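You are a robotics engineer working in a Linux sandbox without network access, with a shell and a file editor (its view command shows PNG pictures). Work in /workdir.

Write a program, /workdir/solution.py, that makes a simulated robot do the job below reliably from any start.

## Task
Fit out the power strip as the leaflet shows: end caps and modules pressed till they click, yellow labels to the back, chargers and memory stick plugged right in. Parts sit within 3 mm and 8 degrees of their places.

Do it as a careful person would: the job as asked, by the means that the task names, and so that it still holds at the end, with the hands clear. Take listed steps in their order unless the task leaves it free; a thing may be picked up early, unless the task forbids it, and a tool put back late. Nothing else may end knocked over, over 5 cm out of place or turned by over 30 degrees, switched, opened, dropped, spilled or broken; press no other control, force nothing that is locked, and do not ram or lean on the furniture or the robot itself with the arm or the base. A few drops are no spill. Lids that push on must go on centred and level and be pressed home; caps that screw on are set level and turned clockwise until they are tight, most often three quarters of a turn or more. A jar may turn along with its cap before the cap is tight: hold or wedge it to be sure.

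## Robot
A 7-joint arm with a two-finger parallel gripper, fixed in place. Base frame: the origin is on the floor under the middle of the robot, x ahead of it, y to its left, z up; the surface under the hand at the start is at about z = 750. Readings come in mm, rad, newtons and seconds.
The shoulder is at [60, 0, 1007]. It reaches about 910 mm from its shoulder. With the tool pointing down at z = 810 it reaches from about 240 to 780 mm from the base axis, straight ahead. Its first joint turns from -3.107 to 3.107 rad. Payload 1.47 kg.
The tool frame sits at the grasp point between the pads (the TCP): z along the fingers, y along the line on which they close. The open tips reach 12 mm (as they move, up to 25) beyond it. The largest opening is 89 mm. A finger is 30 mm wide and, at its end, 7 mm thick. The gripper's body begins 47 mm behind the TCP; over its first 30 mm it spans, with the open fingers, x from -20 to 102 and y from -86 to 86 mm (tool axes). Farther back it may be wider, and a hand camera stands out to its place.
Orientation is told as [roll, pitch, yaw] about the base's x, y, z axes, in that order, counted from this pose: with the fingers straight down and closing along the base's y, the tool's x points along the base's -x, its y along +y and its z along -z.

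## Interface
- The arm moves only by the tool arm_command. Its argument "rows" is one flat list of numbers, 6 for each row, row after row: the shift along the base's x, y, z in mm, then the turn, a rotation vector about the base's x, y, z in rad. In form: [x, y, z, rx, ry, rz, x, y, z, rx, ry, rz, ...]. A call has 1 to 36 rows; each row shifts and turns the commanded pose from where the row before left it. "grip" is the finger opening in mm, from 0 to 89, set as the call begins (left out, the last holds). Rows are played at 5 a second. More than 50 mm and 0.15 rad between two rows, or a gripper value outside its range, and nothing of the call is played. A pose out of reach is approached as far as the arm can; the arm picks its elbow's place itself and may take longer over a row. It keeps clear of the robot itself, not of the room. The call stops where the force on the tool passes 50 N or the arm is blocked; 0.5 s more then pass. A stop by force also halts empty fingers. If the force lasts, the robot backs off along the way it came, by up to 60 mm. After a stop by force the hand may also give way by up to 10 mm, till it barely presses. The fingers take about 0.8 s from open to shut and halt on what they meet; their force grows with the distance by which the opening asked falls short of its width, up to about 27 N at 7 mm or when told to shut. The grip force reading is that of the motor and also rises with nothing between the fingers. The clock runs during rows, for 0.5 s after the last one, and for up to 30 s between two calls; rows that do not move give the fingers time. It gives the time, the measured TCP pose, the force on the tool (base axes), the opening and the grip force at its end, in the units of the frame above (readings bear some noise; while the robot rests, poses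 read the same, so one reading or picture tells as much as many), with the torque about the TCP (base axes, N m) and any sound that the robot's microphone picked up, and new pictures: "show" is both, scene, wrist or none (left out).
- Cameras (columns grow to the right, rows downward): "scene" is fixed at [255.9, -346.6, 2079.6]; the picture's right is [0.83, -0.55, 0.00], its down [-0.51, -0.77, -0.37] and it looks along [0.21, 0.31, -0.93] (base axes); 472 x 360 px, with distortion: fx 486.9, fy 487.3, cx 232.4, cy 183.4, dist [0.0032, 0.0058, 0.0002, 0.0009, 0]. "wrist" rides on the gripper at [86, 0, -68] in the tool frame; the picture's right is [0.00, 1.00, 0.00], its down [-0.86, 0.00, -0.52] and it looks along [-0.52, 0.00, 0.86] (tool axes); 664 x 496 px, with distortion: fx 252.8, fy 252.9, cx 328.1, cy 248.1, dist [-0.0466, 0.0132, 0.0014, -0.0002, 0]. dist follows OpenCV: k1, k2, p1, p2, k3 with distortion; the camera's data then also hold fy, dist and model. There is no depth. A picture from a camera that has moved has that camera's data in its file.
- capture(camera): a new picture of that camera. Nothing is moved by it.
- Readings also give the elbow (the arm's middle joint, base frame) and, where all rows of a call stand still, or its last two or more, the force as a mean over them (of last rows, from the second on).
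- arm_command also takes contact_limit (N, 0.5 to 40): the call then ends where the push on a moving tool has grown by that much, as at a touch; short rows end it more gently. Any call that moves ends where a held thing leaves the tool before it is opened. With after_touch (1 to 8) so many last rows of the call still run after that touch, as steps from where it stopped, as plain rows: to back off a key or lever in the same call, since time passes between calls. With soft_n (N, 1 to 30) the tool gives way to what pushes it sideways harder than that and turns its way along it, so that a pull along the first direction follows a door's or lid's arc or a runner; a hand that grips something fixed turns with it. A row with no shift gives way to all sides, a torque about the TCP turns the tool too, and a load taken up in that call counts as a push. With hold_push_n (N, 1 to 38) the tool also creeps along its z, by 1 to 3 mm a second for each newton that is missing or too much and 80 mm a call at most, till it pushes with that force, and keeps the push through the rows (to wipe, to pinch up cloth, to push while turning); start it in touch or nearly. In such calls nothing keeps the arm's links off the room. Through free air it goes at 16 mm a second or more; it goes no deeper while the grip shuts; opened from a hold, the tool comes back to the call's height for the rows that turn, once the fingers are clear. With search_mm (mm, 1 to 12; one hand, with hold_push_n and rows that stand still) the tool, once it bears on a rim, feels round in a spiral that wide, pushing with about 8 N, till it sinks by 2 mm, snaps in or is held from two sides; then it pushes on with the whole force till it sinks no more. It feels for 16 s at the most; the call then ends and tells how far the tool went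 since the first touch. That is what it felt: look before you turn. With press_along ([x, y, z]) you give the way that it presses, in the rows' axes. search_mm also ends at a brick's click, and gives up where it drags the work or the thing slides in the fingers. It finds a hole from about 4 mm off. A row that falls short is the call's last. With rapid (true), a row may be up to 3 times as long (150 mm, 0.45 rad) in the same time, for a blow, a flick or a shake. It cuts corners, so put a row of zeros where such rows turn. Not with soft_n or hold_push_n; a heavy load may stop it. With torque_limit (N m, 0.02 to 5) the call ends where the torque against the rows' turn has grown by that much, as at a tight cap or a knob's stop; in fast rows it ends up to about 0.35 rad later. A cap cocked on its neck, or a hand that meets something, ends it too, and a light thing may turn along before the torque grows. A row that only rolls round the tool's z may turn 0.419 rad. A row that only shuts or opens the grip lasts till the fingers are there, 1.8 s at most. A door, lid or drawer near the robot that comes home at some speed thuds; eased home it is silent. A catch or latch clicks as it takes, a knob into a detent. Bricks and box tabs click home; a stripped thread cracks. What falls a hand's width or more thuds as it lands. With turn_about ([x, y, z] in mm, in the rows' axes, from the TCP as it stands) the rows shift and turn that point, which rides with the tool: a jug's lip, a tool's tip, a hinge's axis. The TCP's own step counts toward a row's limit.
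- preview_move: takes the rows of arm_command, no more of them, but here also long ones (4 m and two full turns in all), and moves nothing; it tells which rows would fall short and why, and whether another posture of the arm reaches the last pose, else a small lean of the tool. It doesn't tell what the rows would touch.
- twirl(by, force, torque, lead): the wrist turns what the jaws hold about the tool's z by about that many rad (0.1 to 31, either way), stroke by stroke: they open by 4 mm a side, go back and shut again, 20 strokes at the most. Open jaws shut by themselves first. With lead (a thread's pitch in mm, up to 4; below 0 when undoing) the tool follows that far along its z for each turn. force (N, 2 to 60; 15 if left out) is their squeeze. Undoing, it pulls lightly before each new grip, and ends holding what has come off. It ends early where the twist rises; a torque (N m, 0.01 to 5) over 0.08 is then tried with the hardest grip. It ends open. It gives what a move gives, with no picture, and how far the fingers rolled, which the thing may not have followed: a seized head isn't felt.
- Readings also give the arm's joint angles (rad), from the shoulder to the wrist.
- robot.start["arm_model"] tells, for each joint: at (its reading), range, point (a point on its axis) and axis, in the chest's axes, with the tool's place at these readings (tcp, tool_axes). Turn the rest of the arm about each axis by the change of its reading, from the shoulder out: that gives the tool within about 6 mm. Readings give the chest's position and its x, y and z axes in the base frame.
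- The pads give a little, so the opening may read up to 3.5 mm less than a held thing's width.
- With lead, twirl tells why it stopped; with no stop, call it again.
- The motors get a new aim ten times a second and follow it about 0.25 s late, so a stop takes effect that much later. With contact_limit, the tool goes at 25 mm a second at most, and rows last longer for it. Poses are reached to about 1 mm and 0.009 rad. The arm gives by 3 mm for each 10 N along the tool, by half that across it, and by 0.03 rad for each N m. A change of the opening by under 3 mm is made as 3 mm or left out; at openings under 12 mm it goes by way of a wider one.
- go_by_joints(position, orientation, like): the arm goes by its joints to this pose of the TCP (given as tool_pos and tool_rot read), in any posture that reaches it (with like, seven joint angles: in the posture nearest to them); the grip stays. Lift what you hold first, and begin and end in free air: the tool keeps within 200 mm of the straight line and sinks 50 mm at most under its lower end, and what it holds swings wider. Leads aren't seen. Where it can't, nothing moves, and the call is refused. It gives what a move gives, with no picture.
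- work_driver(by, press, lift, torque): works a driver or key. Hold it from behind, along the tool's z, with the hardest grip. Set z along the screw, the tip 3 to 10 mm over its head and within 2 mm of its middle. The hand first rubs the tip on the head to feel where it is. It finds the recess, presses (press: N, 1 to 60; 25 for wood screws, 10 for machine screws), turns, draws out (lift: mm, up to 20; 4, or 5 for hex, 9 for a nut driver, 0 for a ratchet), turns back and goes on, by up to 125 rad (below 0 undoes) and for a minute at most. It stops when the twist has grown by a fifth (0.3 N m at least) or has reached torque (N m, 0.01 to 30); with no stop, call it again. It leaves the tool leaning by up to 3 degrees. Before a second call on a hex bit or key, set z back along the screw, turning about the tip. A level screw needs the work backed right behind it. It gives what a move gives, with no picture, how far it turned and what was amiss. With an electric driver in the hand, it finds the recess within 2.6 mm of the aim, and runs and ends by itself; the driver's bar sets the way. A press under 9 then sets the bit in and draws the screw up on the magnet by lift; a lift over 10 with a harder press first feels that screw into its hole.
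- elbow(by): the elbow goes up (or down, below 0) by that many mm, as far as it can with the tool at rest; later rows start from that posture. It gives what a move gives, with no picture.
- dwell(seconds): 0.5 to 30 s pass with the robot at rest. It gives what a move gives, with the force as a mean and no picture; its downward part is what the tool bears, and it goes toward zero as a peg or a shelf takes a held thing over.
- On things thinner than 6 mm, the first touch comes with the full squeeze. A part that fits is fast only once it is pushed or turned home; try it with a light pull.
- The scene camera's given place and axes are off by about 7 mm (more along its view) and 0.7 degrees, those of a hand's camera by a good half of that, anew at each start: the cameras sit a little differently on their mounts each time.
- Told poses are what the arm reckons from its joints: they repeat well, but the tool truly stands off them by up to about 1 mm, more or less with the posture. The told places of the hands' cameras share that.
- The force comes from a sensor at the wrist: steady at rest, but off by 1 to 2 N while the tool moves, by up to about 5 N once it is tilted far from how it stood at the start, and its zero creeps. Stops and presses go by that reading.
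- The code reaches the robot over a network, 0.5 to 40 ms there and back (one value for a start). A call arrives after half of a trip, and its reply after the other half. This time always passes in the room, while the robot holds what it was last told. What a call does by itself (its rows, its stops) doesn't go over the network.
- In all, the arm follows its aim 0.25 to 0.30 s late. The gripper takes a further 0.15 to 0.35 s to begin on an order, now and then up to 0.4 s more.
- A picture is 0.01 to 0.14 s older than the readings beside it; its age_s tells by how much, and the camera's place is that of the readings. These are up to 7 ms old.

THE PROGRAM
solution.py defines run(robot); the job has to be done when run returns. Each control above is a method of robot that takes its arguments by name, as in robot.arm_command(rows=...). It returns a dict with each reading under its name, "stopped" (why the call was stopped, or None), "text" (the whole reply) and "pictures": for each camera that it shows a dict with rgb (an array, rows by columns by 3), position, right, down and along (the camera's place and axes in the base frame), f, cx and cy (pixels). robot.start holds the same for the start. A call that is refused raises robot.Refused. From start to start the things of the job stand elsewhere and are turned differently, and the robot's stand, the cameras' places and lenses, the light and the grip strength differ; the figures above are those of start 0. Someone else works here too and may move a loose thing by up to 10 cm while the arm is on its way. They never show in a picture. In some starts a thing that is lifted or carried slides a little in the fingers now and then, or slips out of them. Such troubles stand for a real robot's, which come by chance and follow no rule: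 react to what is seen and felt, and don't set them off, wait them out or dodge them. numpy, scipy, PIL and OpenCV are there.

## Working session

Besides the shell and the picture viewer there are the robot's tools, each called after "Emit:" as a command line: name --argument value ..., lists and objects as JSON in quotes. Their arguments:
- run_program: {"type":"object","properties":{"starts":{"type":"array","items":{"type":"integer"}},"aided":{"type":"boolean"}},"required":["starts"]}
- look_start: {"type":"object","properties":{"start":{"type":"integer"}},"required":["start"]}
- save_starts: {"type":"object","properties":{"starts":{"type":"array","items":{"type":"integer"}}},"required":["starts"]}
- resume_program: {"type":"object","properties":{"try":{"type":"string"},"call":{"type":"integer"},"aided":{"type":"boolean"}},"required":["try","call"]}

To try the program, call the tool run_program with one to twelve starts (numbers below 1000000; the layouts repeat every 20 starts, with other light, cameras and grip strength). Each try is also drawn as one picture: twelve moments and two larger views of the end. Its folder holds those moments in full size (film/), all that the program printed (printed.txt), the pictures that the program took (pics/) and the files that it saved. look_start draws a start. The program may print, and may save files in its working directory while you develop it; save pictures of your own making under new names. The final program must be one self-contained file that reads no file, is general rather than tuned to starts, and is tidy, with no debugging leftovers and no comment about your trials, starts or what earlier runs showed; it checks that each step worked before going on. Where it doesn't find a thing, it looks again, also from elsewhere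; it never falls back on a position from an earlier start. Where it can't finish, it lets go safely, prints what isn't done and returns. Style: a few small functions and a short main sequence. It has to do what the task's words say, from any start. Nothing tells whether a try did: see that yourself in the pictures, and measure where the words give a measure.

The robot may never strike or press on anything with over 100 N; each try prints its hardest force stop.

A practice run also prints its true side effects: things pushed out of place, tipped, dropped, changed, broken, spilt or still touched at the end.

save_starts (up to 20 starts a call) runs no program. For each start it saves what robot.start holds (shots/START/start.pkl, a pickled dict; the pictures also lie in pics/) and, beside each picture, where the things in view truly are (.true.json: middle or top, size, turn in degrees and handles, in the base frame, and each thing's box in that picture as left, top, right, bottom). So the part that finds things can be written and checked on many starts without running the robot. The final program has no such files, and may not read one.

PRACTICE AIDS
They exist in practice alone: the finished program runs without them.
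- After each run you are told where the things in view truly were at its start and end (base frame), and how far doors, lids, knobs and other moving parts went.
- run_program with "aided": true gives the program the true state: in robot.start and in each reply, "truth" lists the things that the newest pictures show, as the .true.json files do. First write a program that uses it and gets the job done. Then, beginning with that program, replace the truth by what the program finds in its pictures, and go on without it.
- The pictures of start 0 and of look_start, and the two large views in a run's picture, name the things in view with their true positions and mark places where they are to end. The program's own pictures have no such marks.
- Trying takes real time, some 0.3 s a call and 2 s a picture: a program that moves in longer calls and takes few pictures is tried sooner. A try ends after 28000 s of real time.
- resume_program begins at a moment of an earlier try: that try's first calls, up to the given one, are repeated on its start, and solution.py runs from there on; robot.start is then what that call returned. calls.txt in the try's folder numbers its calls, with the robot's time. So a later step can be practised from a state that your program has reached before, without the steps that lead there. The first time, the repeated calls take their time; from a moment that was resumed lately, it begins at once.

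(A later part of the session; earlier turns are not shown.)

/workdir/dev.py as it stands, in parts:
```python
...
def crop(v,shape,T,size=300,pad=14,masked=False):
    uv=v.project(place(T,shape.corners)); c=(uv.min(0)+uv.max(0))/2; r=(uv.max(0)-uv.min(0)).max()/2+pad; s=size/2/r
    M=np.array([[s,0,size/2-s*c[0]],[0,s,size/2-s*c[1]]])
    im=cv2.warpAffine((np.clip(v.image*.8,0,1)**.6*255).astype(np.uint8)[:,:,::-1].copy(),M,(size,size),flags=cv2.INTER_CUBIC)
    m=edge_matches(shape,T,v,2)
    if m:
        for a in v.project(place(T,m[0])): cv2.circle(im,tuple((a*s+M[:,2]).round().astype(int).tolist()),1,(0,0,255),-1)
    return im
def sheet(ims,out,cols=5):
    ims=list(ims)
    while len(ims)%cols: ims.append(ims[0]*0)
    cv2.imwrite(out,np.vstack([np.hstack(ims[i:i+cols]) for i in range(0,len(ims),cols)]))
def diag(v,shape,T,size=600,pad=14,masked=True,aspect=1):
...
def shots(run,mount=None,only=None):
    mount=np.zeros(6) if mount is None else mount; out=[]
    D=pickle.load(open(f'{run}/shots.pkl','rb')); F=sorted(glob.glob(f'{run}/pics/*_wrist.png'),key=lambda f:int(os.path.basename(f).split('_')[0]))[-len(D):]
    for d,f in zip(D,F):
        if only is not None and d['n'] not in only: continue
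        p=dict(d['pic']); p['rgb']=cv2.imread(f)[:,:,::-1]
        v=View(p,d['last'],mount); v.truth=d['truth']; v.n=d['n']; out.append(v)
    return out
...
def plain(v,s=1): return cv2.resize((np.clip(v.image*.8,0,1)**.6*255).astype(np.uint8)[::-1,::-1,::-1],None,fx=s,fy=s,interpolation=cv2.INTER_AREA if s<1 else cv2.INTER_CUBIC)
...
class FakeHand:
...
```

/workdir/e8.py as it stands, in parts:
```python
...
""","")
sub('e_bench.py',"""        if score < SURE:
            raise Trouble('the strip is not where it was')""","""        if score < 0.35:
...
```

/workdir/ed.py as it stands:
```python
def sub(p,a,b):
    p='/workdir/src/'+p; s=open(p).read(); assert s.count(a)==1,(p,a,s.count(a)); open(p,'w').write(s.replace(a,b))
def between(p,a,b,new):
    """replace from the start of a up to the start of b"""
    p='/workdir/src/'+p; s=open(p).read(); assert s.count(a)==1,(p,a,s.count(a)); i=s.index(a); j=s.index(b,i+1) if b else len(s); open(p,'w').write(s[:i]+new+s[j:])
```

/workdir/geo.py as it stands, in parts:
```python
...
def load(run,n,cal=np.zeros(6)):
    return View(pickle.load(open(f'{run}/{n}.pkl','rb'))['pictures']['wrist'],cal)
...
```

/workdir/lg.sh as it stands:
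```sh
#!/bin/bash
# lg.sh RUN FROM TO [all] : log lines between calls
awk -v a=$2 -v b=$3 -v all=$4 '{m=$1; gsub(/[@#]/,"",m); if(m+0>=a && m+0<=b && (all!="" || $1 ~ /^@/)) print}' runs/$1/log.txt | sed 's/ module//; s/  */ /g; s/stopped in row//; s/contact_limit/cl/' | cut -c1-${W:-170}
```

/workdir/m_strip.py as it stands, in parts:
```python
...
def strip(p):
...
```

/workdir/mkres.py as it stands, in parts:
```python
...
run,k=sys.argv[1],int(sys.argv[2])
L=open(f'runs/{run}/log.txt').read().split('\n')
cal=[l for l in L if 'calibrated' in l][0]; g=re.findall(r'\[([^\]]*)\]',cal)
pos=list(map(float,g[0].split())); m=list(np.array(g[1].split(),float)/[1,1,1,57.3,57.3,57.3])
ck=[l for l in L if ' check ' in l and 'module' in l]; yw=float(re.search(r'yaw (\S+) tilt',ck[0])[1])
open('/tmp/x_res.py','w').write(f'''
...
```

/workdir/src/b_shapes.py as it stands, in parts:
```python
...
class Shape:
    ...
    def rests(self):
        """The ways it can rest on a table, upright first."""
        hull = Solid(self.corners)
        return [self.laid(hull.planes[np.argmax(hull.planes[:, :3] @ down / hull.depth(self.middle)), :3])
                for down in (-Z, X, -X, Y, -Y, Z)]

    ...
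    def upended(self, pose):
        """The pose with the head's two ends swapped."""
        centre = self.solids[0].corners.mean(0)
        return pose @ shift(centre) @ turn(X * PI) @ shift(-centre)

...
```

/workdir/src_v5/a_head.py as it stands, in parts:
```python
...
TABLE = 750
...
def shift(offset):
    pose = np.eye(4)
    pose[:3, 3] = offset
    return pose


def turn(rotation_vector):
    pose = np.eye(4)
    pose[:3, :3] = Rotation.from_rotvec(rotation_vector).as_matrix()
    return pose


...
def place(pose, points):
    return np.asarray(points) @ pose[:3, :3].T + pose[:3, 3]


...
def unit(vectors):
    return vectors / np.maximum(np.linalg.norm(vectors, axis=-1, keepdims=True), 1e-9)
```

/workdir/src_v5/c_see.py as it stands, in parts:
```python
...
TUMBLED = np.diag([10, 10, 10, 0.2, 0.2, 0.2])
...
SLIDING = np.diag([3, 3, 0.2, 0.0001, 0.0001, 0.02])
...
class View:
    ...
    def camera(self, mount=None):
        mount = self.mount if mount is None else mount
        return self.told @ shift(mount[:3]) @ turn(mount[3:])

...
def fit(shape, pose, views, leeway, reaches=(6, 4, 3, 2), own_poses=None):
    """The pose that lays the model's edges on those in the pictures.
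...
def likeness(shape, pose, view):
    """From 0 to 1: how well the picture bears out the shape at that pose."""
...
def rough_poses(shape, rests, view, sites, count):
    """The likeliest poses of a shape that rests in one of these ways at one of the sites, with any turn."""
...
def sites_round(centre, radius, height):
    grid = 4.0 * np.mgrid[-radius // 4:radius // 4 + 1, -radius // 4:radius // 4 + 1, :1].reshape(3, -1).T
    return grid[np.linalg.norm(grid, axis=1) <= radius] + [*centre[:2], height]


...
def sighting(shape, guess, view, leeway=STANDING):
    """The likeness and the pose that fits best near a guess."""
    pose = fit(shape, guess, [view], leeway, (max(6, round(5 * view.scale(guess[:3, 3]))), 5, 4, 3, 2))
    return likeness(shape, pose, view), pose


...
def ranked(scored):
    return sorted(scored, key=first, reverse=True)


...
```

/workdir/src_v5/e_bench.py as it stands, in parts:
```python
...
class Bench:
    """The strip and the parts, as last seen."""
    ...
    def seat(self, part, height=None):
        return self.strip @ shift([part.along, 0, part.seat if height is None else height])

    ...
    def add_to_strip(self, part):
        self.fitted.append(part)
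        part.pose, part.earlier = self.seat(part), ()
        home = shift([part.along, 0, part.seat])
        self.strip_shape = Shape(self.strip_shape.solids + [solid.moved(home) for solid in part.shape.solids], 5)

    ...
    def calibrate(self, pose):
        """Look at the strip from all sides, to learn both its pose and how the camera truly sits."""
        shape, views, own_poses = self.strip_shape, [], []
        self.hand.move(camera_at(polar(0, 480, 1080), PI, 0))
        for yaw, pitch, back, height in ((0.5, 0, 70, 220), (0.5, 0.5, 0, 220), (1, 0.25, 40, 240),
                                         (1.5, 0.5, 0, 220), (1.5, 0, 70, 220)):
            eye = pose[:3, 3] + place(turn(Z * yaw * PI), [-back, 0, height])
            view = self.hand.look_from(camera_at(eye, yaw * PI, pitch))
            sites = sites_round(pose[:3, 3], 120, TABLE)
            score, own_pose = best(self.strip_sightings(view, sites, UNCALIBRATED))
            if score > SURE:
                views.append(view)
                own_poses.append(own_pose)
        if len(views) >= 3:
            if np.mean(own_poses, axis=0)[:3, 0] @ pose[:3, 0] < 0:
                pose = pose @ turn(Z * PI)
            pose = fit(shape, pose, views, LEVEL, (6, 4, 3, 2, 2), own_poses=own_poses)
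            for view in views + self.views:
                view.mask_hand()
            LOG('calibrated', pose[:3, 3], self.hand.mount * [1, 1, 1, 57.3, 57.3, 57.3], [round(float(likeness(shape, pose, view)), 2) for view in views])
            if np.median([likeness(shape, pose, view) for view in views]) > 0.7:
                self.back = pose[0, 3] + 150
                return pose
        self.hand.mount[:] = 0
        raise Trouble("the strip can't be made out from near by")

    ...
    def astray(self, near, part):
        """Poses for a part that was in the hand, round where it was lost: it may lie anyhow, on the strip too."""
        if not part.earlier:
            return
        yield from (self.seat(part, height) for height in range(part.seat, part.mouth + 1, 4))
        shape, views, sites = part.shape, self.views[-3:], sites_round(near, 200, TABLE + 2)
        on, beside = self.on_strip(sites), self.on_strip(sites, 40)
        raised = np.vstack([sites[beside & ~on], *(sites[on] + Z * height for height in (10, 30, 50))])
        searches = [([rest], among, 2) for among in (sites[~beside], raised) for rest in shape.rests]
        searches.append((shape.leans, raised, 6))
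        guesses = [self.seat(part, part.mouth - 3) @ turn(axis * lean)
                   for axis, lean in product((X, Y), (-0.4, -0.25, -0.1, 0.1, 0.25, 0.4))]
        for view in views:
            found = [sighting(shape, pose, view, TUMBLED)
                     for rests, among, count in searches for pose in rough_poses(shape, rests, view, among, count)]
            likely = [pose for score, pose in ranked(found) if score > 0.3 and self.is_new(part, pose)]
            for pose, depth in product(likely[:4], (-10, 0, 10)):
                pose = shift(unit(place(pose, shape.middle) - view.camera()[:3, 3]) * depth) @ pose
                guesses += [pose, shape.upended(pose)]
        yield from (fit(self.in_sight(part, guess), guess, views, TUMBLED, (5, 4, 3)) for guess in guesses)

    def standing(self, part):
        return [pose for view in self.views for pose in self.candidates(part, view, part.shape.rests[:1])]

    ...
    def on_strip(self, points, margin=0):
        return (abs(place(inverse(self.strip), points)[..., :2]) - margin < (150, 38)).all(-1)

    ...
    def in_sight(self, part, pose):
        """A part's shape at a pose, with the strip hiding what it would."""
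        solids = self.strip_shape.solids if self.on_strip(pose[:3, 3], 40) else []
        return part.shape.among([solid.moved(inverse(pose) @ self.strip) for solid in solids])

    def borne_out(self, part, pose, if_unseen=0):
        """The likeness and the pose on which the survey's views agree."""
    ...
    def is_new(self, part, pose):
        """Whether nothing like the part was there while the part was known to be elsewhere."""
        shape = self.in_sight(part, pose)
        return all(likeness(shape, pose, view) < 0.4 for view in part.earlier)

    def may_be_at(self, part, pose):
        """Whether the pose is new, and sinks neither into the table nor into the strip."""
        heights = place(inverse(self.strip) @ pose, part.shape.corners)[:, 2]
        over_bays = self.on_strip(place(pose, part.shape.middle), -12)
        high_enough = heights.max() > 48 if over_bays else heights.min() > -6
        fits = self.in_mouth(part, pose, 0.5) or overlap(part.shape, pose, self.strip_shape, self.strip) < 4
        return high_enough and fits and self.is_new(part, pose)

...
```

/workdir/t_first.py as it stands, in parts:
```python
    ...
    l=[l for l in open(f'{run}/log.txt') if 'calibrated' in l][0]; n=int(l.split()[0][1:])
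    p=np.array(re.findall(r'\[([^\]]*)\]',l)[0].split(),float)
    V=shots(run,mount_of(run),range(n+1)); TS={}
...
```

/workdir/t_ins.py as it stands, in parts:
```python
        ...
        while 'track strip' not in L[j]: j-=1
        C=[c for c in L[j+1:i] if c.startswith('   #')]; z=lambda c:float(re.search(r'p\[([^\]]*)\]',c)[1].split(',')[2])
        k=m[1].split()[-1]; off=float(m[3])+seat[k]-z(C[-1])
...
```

```bash
cd /workdir && export OMP_NUM_THREADS=1 OPENBLAS_NUM_THREADS=1 && python - <<'EOF'
from dev import *
a=shots('runs/026_start184',only=[764,789])
b=shots('runs/026_start180',only=list(range(405,410))+[473])
ims=[plain(v) for v in a+b]
print([v.n for v in a+b])
sheet(ims[:4],'v/a.png',2)
EOF
W=220 ./lg.sh 026_start184 762 770 all
```

```text
[764, 789, 408, 473]
@762 strip 0.78 [545.5 -52.1 750.08]
@762 found memory stick 0.9 at [ 606.6 -451.1 757.9] yaw -29 tilt 89 ERR [-1.4 -0.1 -0.1] dyaw -105.4 ttilt 90
 #763 t1401 p[607.2, -451.3, 829.6] r[-0.018, 0.023, 1.058] F[0.1, 0.2, -0.1] op 88.7 
@764 close memory stick 0.93 at [ 607.5 -451. 757.9] yaw -30 tilt 89 ERR [-0.5 -0. -0.1] dyaw -106.1 ttilt 90
@764 grasp memory stick [ 387.81 -413.09 754.4 ] w 55 tcp [-20.74 0.1 27.35] z [ 1. -0. -0.] x [-0. -1. -0.]
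 #765 t1403 p[607.1, -450.2, 829.6] r[-0.01, 0.02, 1.05] F[0.2, 0.1, 0.1] op 64.8 {'grip': 65.0} 
 #766 t1405 p[607.1, -450.5, 796.0] r[-0.007, 0.019, 1.051] F[-0.2, 0.1, 0.9] op 65.1 {'cl': 5} [' 2: TOUCH']
 #767 t1406 p[606.8, -450.3, 798.1] r[-0.008, 0.019, 1.051] F[0.3, -0.1, -0.1] op 64.8 
@767 TROUBLE memory stick the fingers met something beside it
 #768 t1408 p[606.8, -450.4, 798.1] r[-0.009, 0.019, 1.042] F[0.2, 0.1, 0.0] op 70.7 {'grip': 70.8} 
 #769 t1410 p[606.0, -449.6, 927.3] r[-0.014, 0.017, 1.045] F[0.1, -0.2, 0.2] op 70.7 ['out of reach, approached as far as the arm can: row 4 (row 4: the arm is stretched; short by 26.0 mm and 0.0 rad)']
 #770 t1412 p[429.6, 0.1, 1030.2] r[-0.002, -0.002, -3.138] F[0.3, 0.0, -0.1] op 70.7 {'position': [430, 0, 1030], 'orientation': [0, 0, 3.141592653589793], 'like': [0, 0, 0, 2, 0, 1.2, 0]} 
```

View /workdir/v/a.png

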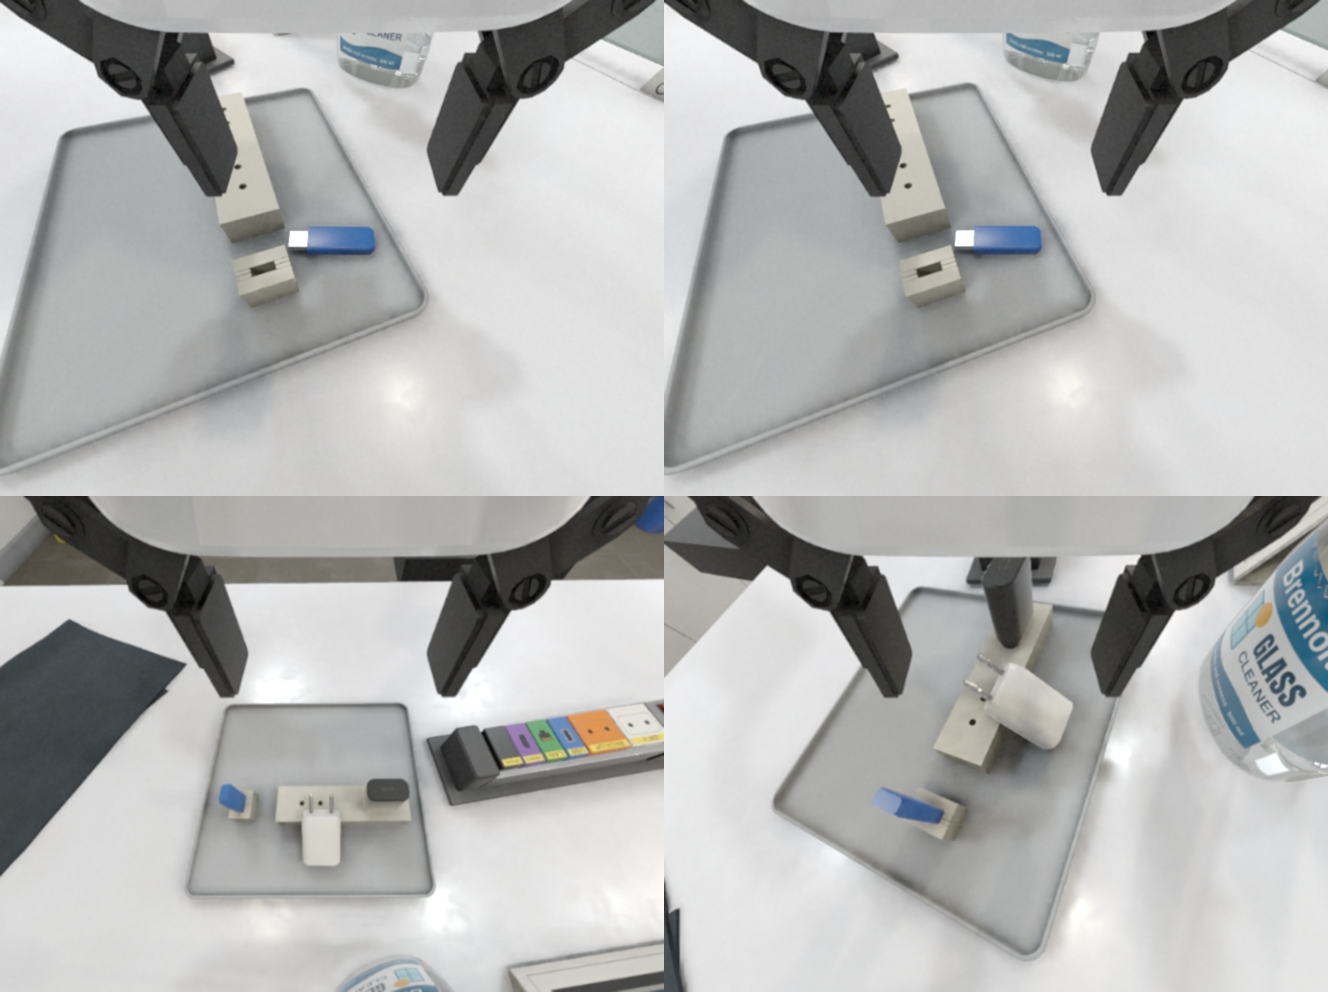

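```bash
cd /workdir && cat t_seek.py; echo ----; cat t_ev.py; echo ----; python t_ev.py 026 | cut -c1-200 | head -90
```

```text
from t_drop import *
def earlier(e):
    ns=[int(re.match(r'@(\d+)',l)[1]) for l in open(e['run']+'/log.txt') if re.match(r'@\d+ strip ',l)]
    n=max(k for k in ns if k<e['n']-6); return shots(e['run'],mount_of(e['run']),range(n-8,n+1))
if __name__=='__main__':
    E=events()
    for i in map(int,sys.argv[1:]):
        e=E[i]; b,p,c=setup(e); t0=time.time(); near=b.views[0].camera()[:3,3]*[1,1,0]+[-60,0,0]
        b.parts=[q for q in b.parts if q in b.fitted or q is p]; p.earlier=earlier(e)
        R=sorted([b.borne_out(p,g) for g in b.astray(near,p) if b.may_be_at(p,g)],key=first,reverse=True)
        s=f"{i} {p.name[:8]} t{e['tilt']} {time.time()-t0:.0f}s:"; seen=[]
        for sc,g in R:
            m=place(g,p.shape.middle)
            if not b.unclaimed(p,g) or any(g[:3,2]@h[:3,2]>.97 and np.linalg.norm(m-place(h,p.shape.middle))<5 for h in seen): continue
            seen.append(g)
            if len(seen)>3: break
            s+=f" | {sc:.2f} e{np.linalg.norm(m-c):.0f} t{np.degrees(np.arccos(np.clip(g[2,2],-1,1))):.0f}"
        print(s,flush=True)
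        if R: pickle.dump(seen[0],open(f'v/seek{i}.pkl','wb'))
----
import sys,glob,re
for f in sorted(sum([glob.glob(f'runs/{r}*/log.txt') for r in sys.argv[1:]],[])):
    print(f.split('/')[1]); cur=None
    for l in open(f):
        if not l.startswith('@'): continue
        l=l.strip().replace(' module',''); n=l.split()[0]
        if ' DROPPED ' in l:
            if cur: print(cur+' (again)')
            cur='  '+re.sub(r'\s+',' ',l.replace('DROPPED ','').replace('| ','').replace('.','').replace(' tilt',' t').replace(' dyaw',' y')); skip=True
        elif cur and ' TROUBLE ' in l:
            if skip: skip=False; continue
            k=[w for w in ("can't be found",'no way','missed','beside it','slipped','not where','not seen','won','on its way','fell short','50 N','strip') if w in l]; cur+=' !'+(k[0] if k else l[-30:])
        elif cur and ' grasp ' in l: cur+=' S' if ' seat ' in l else ' g'
        elif cur and (' HOME ' in l or ' GAVE UP ' in l):
            if '!' in cur or 'GAVE' in l or cur.count(' g')>3: print(cur,l.split()[1])
            else: print('  ok',cur.split()[1],end=';')
            cur=None
    if cur: print(cur,'(cut)')
    print()
----
026_start180
  ok usb;  ok video;  @409 white charger tray [343 45 33] t 129 y -10 !not where !can't be found !not where !not where !not where GAVE
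  ok black;  @587 memory stick approach [ 32 -97 4] t 90 y 127 g S (again)
  @639 memory stick hover [ 4 138 9] t 90 y -23 g g g g g g g g g g (cut)

026_start181
  ok white;  @366 black charger approach [-11 -72 11] t 76 y 0 g g S (again)
  ok black;  @537 memory stick approach [ 2 -92 4] t 90 y -144 g !missed g S (again)
  @611 memory stick approach [-15 -74 4] t 90 y 179 !no way !no way !no way GAVE

026_start182
  ok switch;  ok white;  ok orange;  ok network;  ok video;  @534 blank approach [ -96 -153 19] t 180 y 12 g g g g !on its way g g g S HOME
  @738 white charger approach [ -8 -69 11] t 77 y -1 g !slipped (cut)

026_start184
  ok network;  ok video;  ok blank;  @456 white charger approach [-24 -88 10] t 90 y -14 g S (again)
  @507 white charger approach [ 48 149 35] t 126 y -120 !can't be found !not seen g S HOME
  ok black;  @743 memory stick tray [367 -48 8] t 90 y 150 g !beside it g !beside it g !beside it (cut)

026_start185
  ok blank;  ok white;  @391 black charger approach [ 37 -126 10] t 90 y 11 g S (again)
  ok black;  @526 memory stick approach [-3 11 63] t 90 y 14 !not where !not where g g g g g g g g g g g g g g g g (cut)

026_start188
  @331 blank approach [ 35 136 18] t 69 y 27 !not where g g S HOME
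  @463 white charger tray [-195 -262 22] t 90 y 136 g S (again)
  ok white;  @590 black charger approach [ 2 96 10] t 90 y 48 g S !not seen HOME
  @694 memory stick hover [26 1 59] t 90 y -29 g S (again)
  @746 memory stick hover [22 0 59] t 90 y 153 !not where (cut)

026_start191
  ok switch;  ok white;  ok usb;  ok network;  ok video;  ok blank;  ok white;  ok black;  @755 memory stick hover [-3 -0 80] t 23 y 0 (cut)

026_start192
  ok switch;  ok white;  ok orange;  ok network;  ok video;  @433 blank tray [-337 -117 16] t 85 y -6 g g S !not seen HOME
  ok white;  ok black;  ok memory;
026_start195
  ok left;  ok right;  ok white;  ok orange;  ok usb;  ok white;  @624 black charger approach [-50 -65 11] t 90 y -50 g S (again)
  ok black;  @761 memory stick hover [ 13 -185 4] t 90 y -88 g (cut)

026_start196
  ok white;  @385 black charger approach [ 10 -72 12] t 76 y 16 g S (again)
  @436 black charger approach [ 26 -69 18] t 90 y 174 g !slipped !no way !no way g S HOME
  @586 memory stick tray [336 -4 13] t 90 y 87 g g g g g g g g g g g g g g g (cut)
```

```bash
cd /workdir && export OMP_NUM_THREADS=1 OPENBLAS_NUM_THREADS=1 && python - <<'EOF'
from ed import *
sub('e_bench.py','''        searches = [([rest], among, 2) for among in (sites[~beside], raised) for rest in shape.rests]
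        searches.append((shape.leans, raised, 6))
''','''        searches = list(product([([rest], 2) for rest in shape.rests] + [(shape.leans, 6)], (sites[~beside], raised)))
''')
sub('e_bench.py','''                     for rests, among, count in searches for pose in rough_poses(shape, rests, view, among, count)]''',
'''                     for (rests, count), among in searches for pose in rough_poses(shape, rests, view, among, count)]''')
EOF
cat > t_re.py <<'EOF'
"""t_re.py RUN N : redo offline the search of the survey that ended at call N, for the part last dropped"""
from dev import *
import dev,re
def bench_at(run,n,name=None):
    L=open(f'runs/{run}/log.txt').read().split('\n'); num=lambda l:int(re.match(r'\s*[@#](\d+)',l)[1])
    L=[l for l in L if l.strip()]
    cal=[l for l in L if 'calibrated' in l][0]; g=re.findall(r'\[([^\]]*)\]',cal); mount=np.array(g[1].split(),float)/[1,1,1,57.3,57.3,57.3]
    B=[l for l in L if num(l)<=n]; surveys=[num(l) for l in B if re.match(r'@\d+ strip ',l)]
    b=Bench(FakeHand(mount)); yw=float(re.search(r'yaw (\S+) tilt',[l for l in L if ' check ' in l and 'module' in l][0])[1])
    pos=np.array(re.findall(r'\[([^\]]*)\]',[l for l in B if re.match(r'@\d+ strip ',l)][-1])[0].split(),float); pos[2]=float(g[0].split()[2])
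    b.strip=shift(pos)@turn(Z*np.radians(yw)); b.back=pos[0]+150
    grasp=[l for l in B if re.match(r'@\d+ grasp ',l)][-1]; p=[q for q in b.parts if q.name in grasp][0]
    for q in b.parts[:b.parts.index(p)]:
        if not any('GAVE UP '+q.name in l for l in B): b.add_to_strip(q)
    b.parts=[q for q in b.parts if q in b.fitted or q is p]
    b.views=shots('runs/'+run,mount,range(n-16,n+1)); b.strip=fit(b.strip_shape,b.strip,b.views,SLIDING)
    m=max(k for k in surveys if k<num(grasp)); p.earlier=shots('runs/'+run,mount,range(m-16,m+1))
    home=[i for i,l in enumerate(B) if "'like'" in l][-1]; last=[l for l in B[:home] if l.lstrip().startswith('#')][-1]
    near=np.array(re.search(r'p\[([^\]]*)\]',last)[1].split(','),float)
    t=[t for v in b.views for t in (v.truth or []) if t['name']==p.name]
    return b,p,near,t[-1] if t else None
if __name__=='__main__':
  for a in sys.argv[1:]:
    run,n=a.split('@'); b,p,near,t=bench_at(run,int(n)); t0=time.time(); c=np.array(t['centre']) if t else 0
    R=ranked([b.borne_out(p,g) for g in b.astray(near,p) if b.may_be_at(p,g)]); s=f"{a} {p.name[:8]} t{t and t['tilt']} {time.time()-t0:.0f}s:"; seen=[]
    for sc,g in R:
        m=place(g,p.shape.middle)
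        if any(g[:3,2]@h[:3,2]>.97 and np.linalg.norm(m-place(h,p.shape.middle))<5 for h in seen): continue
        seen.append(g)
        if len(seen)>3: break
        s+=f" | {sc:.2f} e{np.linalg.norm(m-c):.0f} t{np.degrees(np.arccos(np.clip(g[2,2],-1,1))):.0f}"
    print(s,flush=True)
    if R: pickle.dump(seen[0],open(f'v/re_{a}.pkl','wb'))
EOF
grep -h -n "^@[0-9]* strip " runs/026_start184/log.txt runs/026_start188/log.txt | cut -c1-30 | tr '\n' ' '; echo
(python t_re.py 026_start180@428 026_start180@451 026_start180@470 026_start184@526 & python t_re.py 026_start185@545 026_start185@566 026_start188@765 026_start188@350; wait)
```

```text
8:@12 strip 0.98 [543.9  -53.3 212:@189 strip 0.9 [545.18 -51 301:@271 strip 0.8 [545.33 -51 367:@335 strip 0.79 [544.93 -5 432:@396 strip 0.89 [545.38 -5 516:@475 strip 0.86 [544.73 -5 566:@526 strip 0.82 [544.87 -5 581:@545 strip 0.85 [544.8  -5 637:@599 strip 0.89 [544.84 -5 714:@672 strip 0.84 [545.08 -5 808:@762 strip 0.78 [545.5  -5 829:@787 strip 0.84 [545.05 -5 850:@812 strip 0.87 [545.59 -5 8:@12 strip 0.9 [580.87  36.62 198:@178 strip 0.8 [584.43  37 387:@350 strip 0.8 [584.33  38 406:@371 strip 0.8 [584.11  38 523:@482 strip 0.76 [584.5   3 573:@531 strip 0.78 [584.48  3 656:@609 strip 0.81 [584.32  3 712:@665 strip 0.71 [584.25  3 760:@713 strip 0.66 [584.13  3 810:@765 strip 0.67 [584.16  3 
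026_start185@545 memory s t90 12s: | 0.46 e45 t129 | 0.46 e30 t173 | 0.45 e25 t6
026_start185@566 memory s t90 10s: | 0.56 e35 t6 | 0.41 e20 t175 | 0.41 e12 t0
026_start188@765 memory s t90 13s: | 0.59 e5 t97 | 0.48 e52 t142 | 0.47 e42 t170
026_start180@428 white ch t129 46s: | 0.66 e3 t132 | 0.58 e2 t135 | 0.53 e186 t133
026_start188@350 blank mo t69 18s: | 0.58 e152 t176 | 0.54 e13 t135 | 0.51 e156 t141
026_start180@451 white ch t129 42s: | 0.71 e1 t129 | 0.54 e17 t53 | 0.53 e274 t130
026_start180@470 white ch t129 42s: | 0.65 e2 t129 | 0.50 e18 t53 | 0.44 e370 t46
026_start184@526 white ch t126 40s: | 0.53 e21 t66 | 0.44 e123 t88 | 0.44 e159 t1
```

```bash
cd /workdir && export OMP_NUM_THREADS=1 OPENBLAS_NUM_THREADS=1 && cat > t_x.py <<'EOF'
from t_re import *
ims=[]
b,p,near,t=bench_at('026_start185',592)
R=ranked([b.borne_out(p,g) for g in b.astray(near,p) if b.may_be_at(p,g)]); T=R[0][1]; print(R[0][0],T)
for n in (545,566,592):
    b,p,near,t=bench_at('026_start185',n)
    sh=b.in_sight(p,T); print(n,near,b.borne_out(p,T)[0],[round(float(likeness(sh,T,v)),2) for v in b.views],[round(float(likeness(sh,T,v)),2) for v in p.earlier],b.may_be_at(p,T))
    ims+=[diag(v,sh,T,330,25) for v in b.views[-3:]]
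    for v in b.views[-3:]:
        sites=sites_round(near,200,752); on=b.on_strip(sites); beside=b.on_strip(sites,40)
        raised=np.vstack([sites[beside & ~on], *(sites[on] + Z * height for height in (10, 30, 50))])
        print([(np.linalg.norm(place(q,p.shape.middle)-place(T,p.shape.middle)).round(),round(float(sighting(p.shape,q,v,TUMBLED)[0]),2)) for r in p.shape.rests[3:5] for q in rough_poses(p.shape,[r],v,raised,4)])
b,p,near,t=bench_at('026_start184',526); print(t)
T=shift(t['centre'])@shift(-p.shape.middle)
ims+=[crop(v,p.shape,T,330,35) for v in b.views[-3:]]
sheet(ims,'v/a.png',3)
EOF
python t_x.py
```

```text
0.8063148098835207 [[  0.22  -0.02   0.98 552.67]
 [ -0.98   0.02   0.22  74.35]
 [ -0.02  -1.    -0.02 812.2 ]
 [  0.     0.     0.     1.  ]]
545 [ 568.1   74.3 1030.3] 0.8326127221568687 [0.73, 0.91, 0.8, 0.5, 0.56, 0.58, 0.94, 0.54] [0.0, 0.14, 0.05, 0.09, 0.0, 0.0, 0.06, 0.0] True
[(48.0, 0.49), (35.0, 0.46), (49.0, 0.63), (37.0, 0.65), (48.0, 0.57), (37.0, 0.65), (44.0, 0.57), (67.0, 0.48)]
[(52.0, 0.52), (27.0, 0.53), (40.0, 0.63), (22.0, 0.52), (37.0, 0.49), (50.0, 0.53), (33.0, 0.56), (40.0, 0.63)]
[(59.0, 0.38), (61.0, 0.37), (45.0, 0.52), (48.0, 0.54), (45.0, 0.44), (57.0, 0.45), (38.0, 0.5), (92.0, 0.28)]
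566 [ 599.9   80.  1030.8] 0.7744371597132336 [0.76, 0.66, 0.56, 0.45, 0.0, 0.49, 0.87, 0.58] [0.0, 0.14, 0.05, 0.09, 0.0, 0.0, 0.06, 0.0] True
[(49.0, 0.5), (39.0, 0.62), (35.0, 0.53), (36.0, 0.56), (36.0, 0.57), (47.0, 0.54), (35.0, 0.48), (68.0, 0.44)]
[(24.0, 0.89), (47.0, 0.28), (40.0, 0.24), (49.0, 0.47), (50.0, 0.22), (42.0, 0.28), (36.0, 0.2), (80.0, 0.06)]
[(64.0, 0.65), (45.0, 0.39), (76.0, 0.34), (23.0, 0.53), (64.0, 0.54), (36.0, 0.53), (42.0, 0.73), (60.0, 0.47)]
592 [ 620.7  148.7 1030.9] 0.8003494281725096 [0.76, 0.82, 0.84, 0.67, 0.05, 0.68, 0.69, 0.75] [0.0, 0.15, 0.05, 0.09, 0.0, 0.0, 0.06, 0.0] True
[(26.0, 0.82), (47.0, 0.85), (8.0, 0.4), (44.0, 0.12), (26.0, 0.82), (73.0, 0.32), (24.0, 0.15), (32.0, 0.48)]
[(3.0, 0.72), (28.0, 0.57), (45.0, 0.49), (27.0, 0.63), (50.0, 0.5), (26.0, 0.31), (3.0, 0.72), (12.0, 0.53)]
[(51.0, 0.57), (70.0, 0.49), (87.0, 0.48), (29.0, 0.54), (34.0, 0.47), (36.0, 0.53), (70.0, 0.49), (44.0, 0.56)]
{'name': 'white charger', 'centre': [688.0, -12.0, 785.0], 'size': [36.0, 20.0, 69.0], 'yaw': 166.0, 'tilt': 126, 'foot_top_z': [750.0, 821.0]}
```

View /workdir/v/a.png

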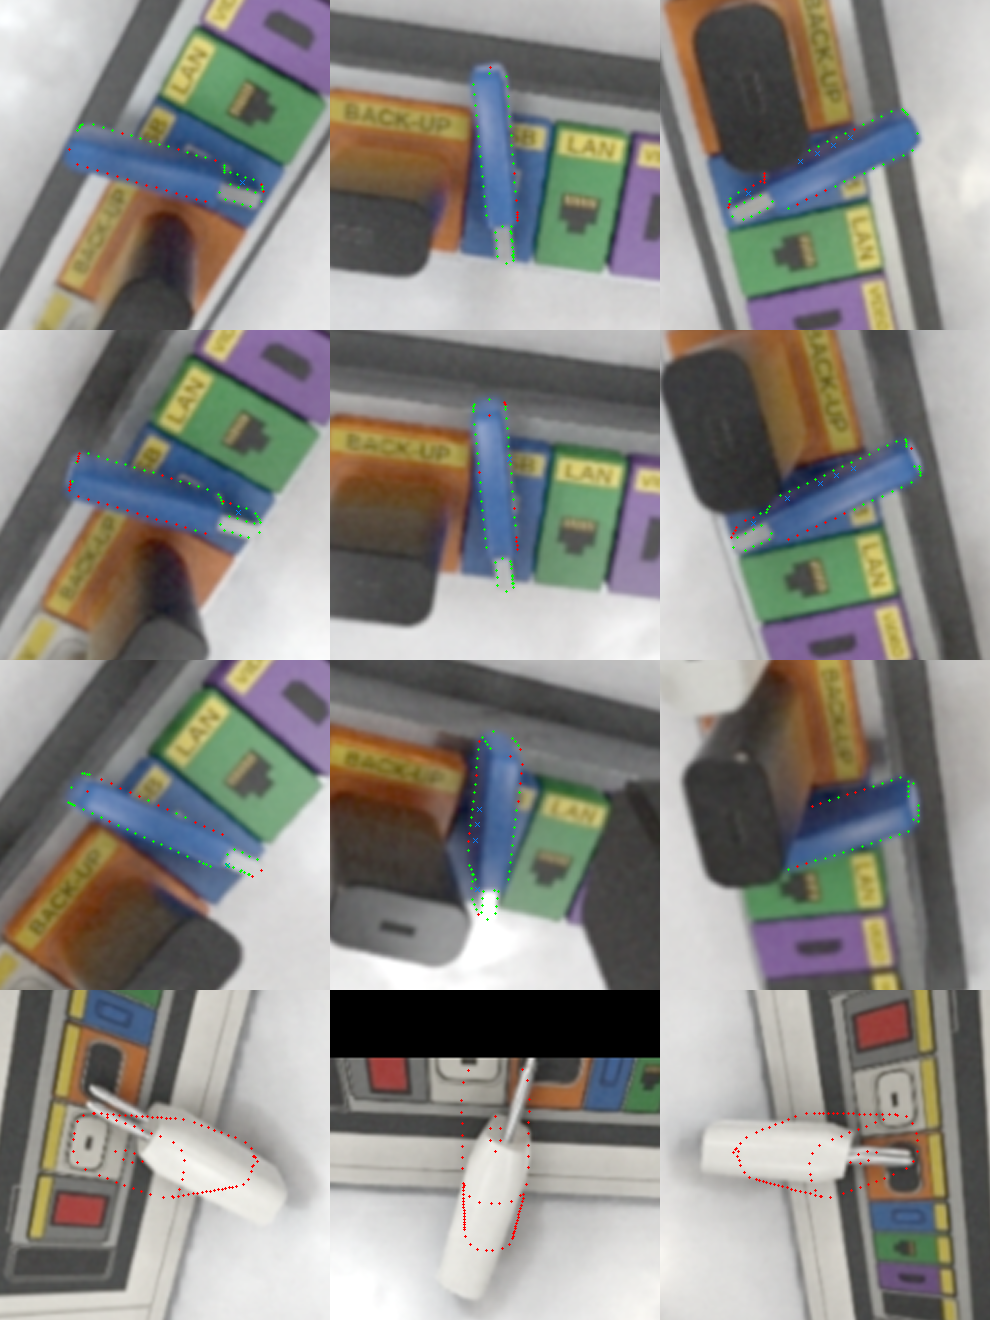

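```bash
cd /workdir && export OMP_NUM_THREADS=1 OPENBLAS_NUM_THREADS=1 && cat > t_all.py <<'EOF'
"""t_all.py TAG K : search after every recorded drop (half K)"""
from t_re import *
import dev
E=[]
for f in sorted(glob.glob('runs/026*/log.txt')):
    L=[l for l in open(f) if l.startswith('@')]
    for i,l in enumerate(L):
        if ' DROPPED ' in l:
            s=[m for m in L[i:] if re.match(r'@\d+ strip ',m)]
            if s: E.append((f.split('/')[1],int(s[0].split()[0][1:])))
out={}
for run,n in E[int(sys.argv[2])::2]:
    b,p,near,t=bench_at(run,n); t0=time.time()
    if not t or 'cap' in p.name: continue
    c=np.array(t['centre'])
    R=ranked([b.borne_out(p,g) for g in b.astray(near,p) if b.may_be_at(p,g)])
    ok=lambda g:np.linalg.norm(place(g,p.shape.middle)-c)<6 and abs(np.degrees(np.arccos(np.clip(g[2,2],-1,1)))-t['tilt'])<15
    good=max([s for s,g in R if ok(g)],default=0); bad=max([s for s,g in R if not ok(g)],default=0)
    out[run[-3:],n]=(p.name[:9],t['tilt'],round(float(good),2),round(float(bad),2),round(time.time()-t0))
pickle.dump(out,open(f'v/all_{sys.argv[1]}_{sys.argv[2]}.pkl','wb'))
EOF
cat > t_cmp.py <<'EOF'
import sys,pickle,numpy as np
D=[{**pickle.load(open(f'v/all_{t}_0.pkl','rb')),**pickle.load(open(f'v/all_{t}_1.pkl','rb'))} for t in sys.argv[1:]]
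fine=lambda r:r[2]>.6 and r[2]>r[3]
for k in sorted(D[0]):
    if not all(fine(d[k]) for d in D): print(k,D[0][k][:2],*[d[k][2:4] for d in D])
print([(sum(map(fine,d.values())),len(d),round(np.mean([r[4] for r in d.values()]))) for d in D])
EOF
(python t_all.py a 0 & python t_all.py a 1; wait); python t_cmp.py a
```

```text
Still running in the background as job /tmp/bash_jobs.1000/7fea03be8f50 (pid 31277).
```

```bash
cat /tmp/bash_jobs.1000/7fea03be8f50/stdout /tmp/bash_jobs.1000/7fea03be8f50/stderr
```

```text
('180', 323) ('video mod', 0) (0.4, 0.4)
('180', 658) ('memory st', 90) (0.67, 0.71)
('181', 385) ('black cha', 76) (0.67, 0.76)
('182', 93) ('switch mo', 0) (0.59, 0.45)
('182', 250) ('orange so', 22) (0.51, 0.46)
('182', 757) ('white cha', 77) (0.0, 0.63)
('184', 526) ('white cha', 126) (0.0, 0.53)
('185', 545) ('memory st', 90) (0.0, 0.46)
('188', 350) ('blank mod', 69) (0.0, 0.58)
('188', 765) ('memory st', 90) (0.59, 0.48)
('191', 724) ('black cha', 3) (0.58, 0.44)
('191', 774) ('memory st', 23) (0.53, 0.48)
('192', 146) ('white soc', 180) (0.61, 0.66)
[(52, 65, 23)]
```

```bash
cd /workdir && export OMP_NUM_THREADS=1 OPENBLAS_NUM_THREADS=1 && python - <<'EOF'
from ed import *
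between('e_bench.py','''        shape, views, sites = part.shape, self.views[-3:], sites_round(near, 200, TABLE + 2)''','''    def standing(self, part):''',
'''        shape, views, sites = part.shape, self.views[-3:], sites_round(near, 200, TABLE + 2)
        on, beside = self.on_strip(sites), self.on_strip(sites, 40)
        layers = [sites[~beside], sites[beside & ~on], *(sites[on] + Z * height for height in (10, 30, 50))]
        searches = list(product([([rest], 1) for rest in shape.rests] + [(shape.leans, 3)], layers))
        guesses = [self.seat(part, part.mouth - 3) @ turn(axis * lean)
                   for axis, lean in product((X, Y), (-0.4, -0.25, -0.1, 0.1, 0.25, 0.4))]
        for view in views:
            found = [sighting(shape, pose, view, TUMBLED)
                     for (rests, count), among in searches for pose in rough_poses(shape, rests, view, among, count)]
            likely = [pose for score, pose in ranked(found) if score > 0.3 and self.is_new(part, pose)]
            for pose, depth in product(likely[:5], (-24, -12, 0, 12, 24)):
                pose = shift(unit(place(pose, shape.middle) - view.camera()[:3, 3]) * depth) @ pose
                guesses += [pose, shape.upended(pose)]
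        yield from (fit(self.in_sight(part, guess), guess, views, TUMBLED, (5, 4, 3)) for guess in guesses)

''')
EOF
(python t_all.py b 0 & python t_all.py b 1; wait); python t_cmp.py a b
```

```text
Still running in the background as job /tmp/bash_jobs.1000/a59d93bd1435 (pid 31393).
```

```bash
cat /tmp/bash_jobs.1000/a59d93bd1435/stdout /tmp/bash_jobs.1000/a59d93bd1435/stderr
```

```text
('180', 323) ('video mod', 0) (0.4, 0.4) (0.4, 0.4)
('180', 658) ('memory st', 90) (0.67, 0.71) (0.67, 0.7)
('181', 385) ('black cha', 76) (0.67, 0.76) (0.67, 0.76)
('182', 93) ('switch mo', 0) (0.59, 0.45) (0.59, 0.44)
('182', 250) ('orange so', 22) (0.51, 0.46) (0.8, 0.57)
('182', 757) ('white cha', 77) (0.0, 0.63) (0.53, 0.7)
('184', 526) ('white cha', 126) (0.0, 0.53) (0.0, 0.53)
('185', 545) ('memory st', 90) (0.0, 0.46) (0.0, 0.56)
('188', 350) ('blank mod', 69) (0.0, 0.58) (0.0, 0.67)
('188', 765) ('memory st', 90) (0.59, 0.48) (0.0, 0.48)
('191', 675) ('white cha', 3) (0.77, 0.43) (0.54, 0.42)
('191', 724) ('black cha', 3) (0.58, 0.44) (0.69, 0.44)
('191', 774) ('memory st', 23) (0.53, 0.48) (0.53, 0.58)
('192', 146) ('white soc', 180) (0.61, 0.66) (0.65, 0.66)
[(52, 65, 23), (53, 65, 32)]
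```

```bash
cd /workdir && export OMP_NUM_THREADS=1 OPENBLAS_NUM_THREADS=1 && (python t_re.py 026_start181@385 026_start182@757 026_start180@658 & python t_re.py 026_start188@350 026_start192@146 026_start180@323; wait); cat > t_x.py <<'EOF'
from t_re import *
ims=[]
for a in '026_start181@385 026_start182@757 026_start188@350 026_start192@146'.split():
    run,n=a.split('@'); b,p,near,t=bench_at(run,int(n)); T=pickle.load(open(f'v/re_{a}.pkl','rb'))
    if np.linalg.norm(place(T,p.shape.middle)-t['centre'])>30: T=shift(t['centre']-place(T,p.shape.middle))@T
    ims+=[diag(v,b.in_sight(p,T),T,300,25) for v in b.views[-3:]]
sheet(ims,'v/a.png',3)
EOF
python t_x.py
```

```text
026_start188@350 blank mo t69 30s: | 0.67 e143 t172 | 0.54 e154 t177 | 0.54 e13 t135
026_start181@385 black ch t76 46s: | 0.76 e20 t105 | 0.72 e25 t87 | 0.67 e3 t89
026_start192@146 white so t180 40s: | 0.66 e1 t165 | 0.61 e3 t176 | 0.53 e138 t177
026_start180@323 video mo t0 12s: | 0.40 e1 t88 | 0.40 e1 t14 | 0.38 e219 t0
026_start182@757 white ch t77 48s: | 0.70 e21 t91 | 0.63 e17 t95 | 0.53 e2 t88
026_start180@658 memory s t90 16s: | 0.70 e13 t87 | 0.67 e2 t91 | 0.55 e8 t92
```

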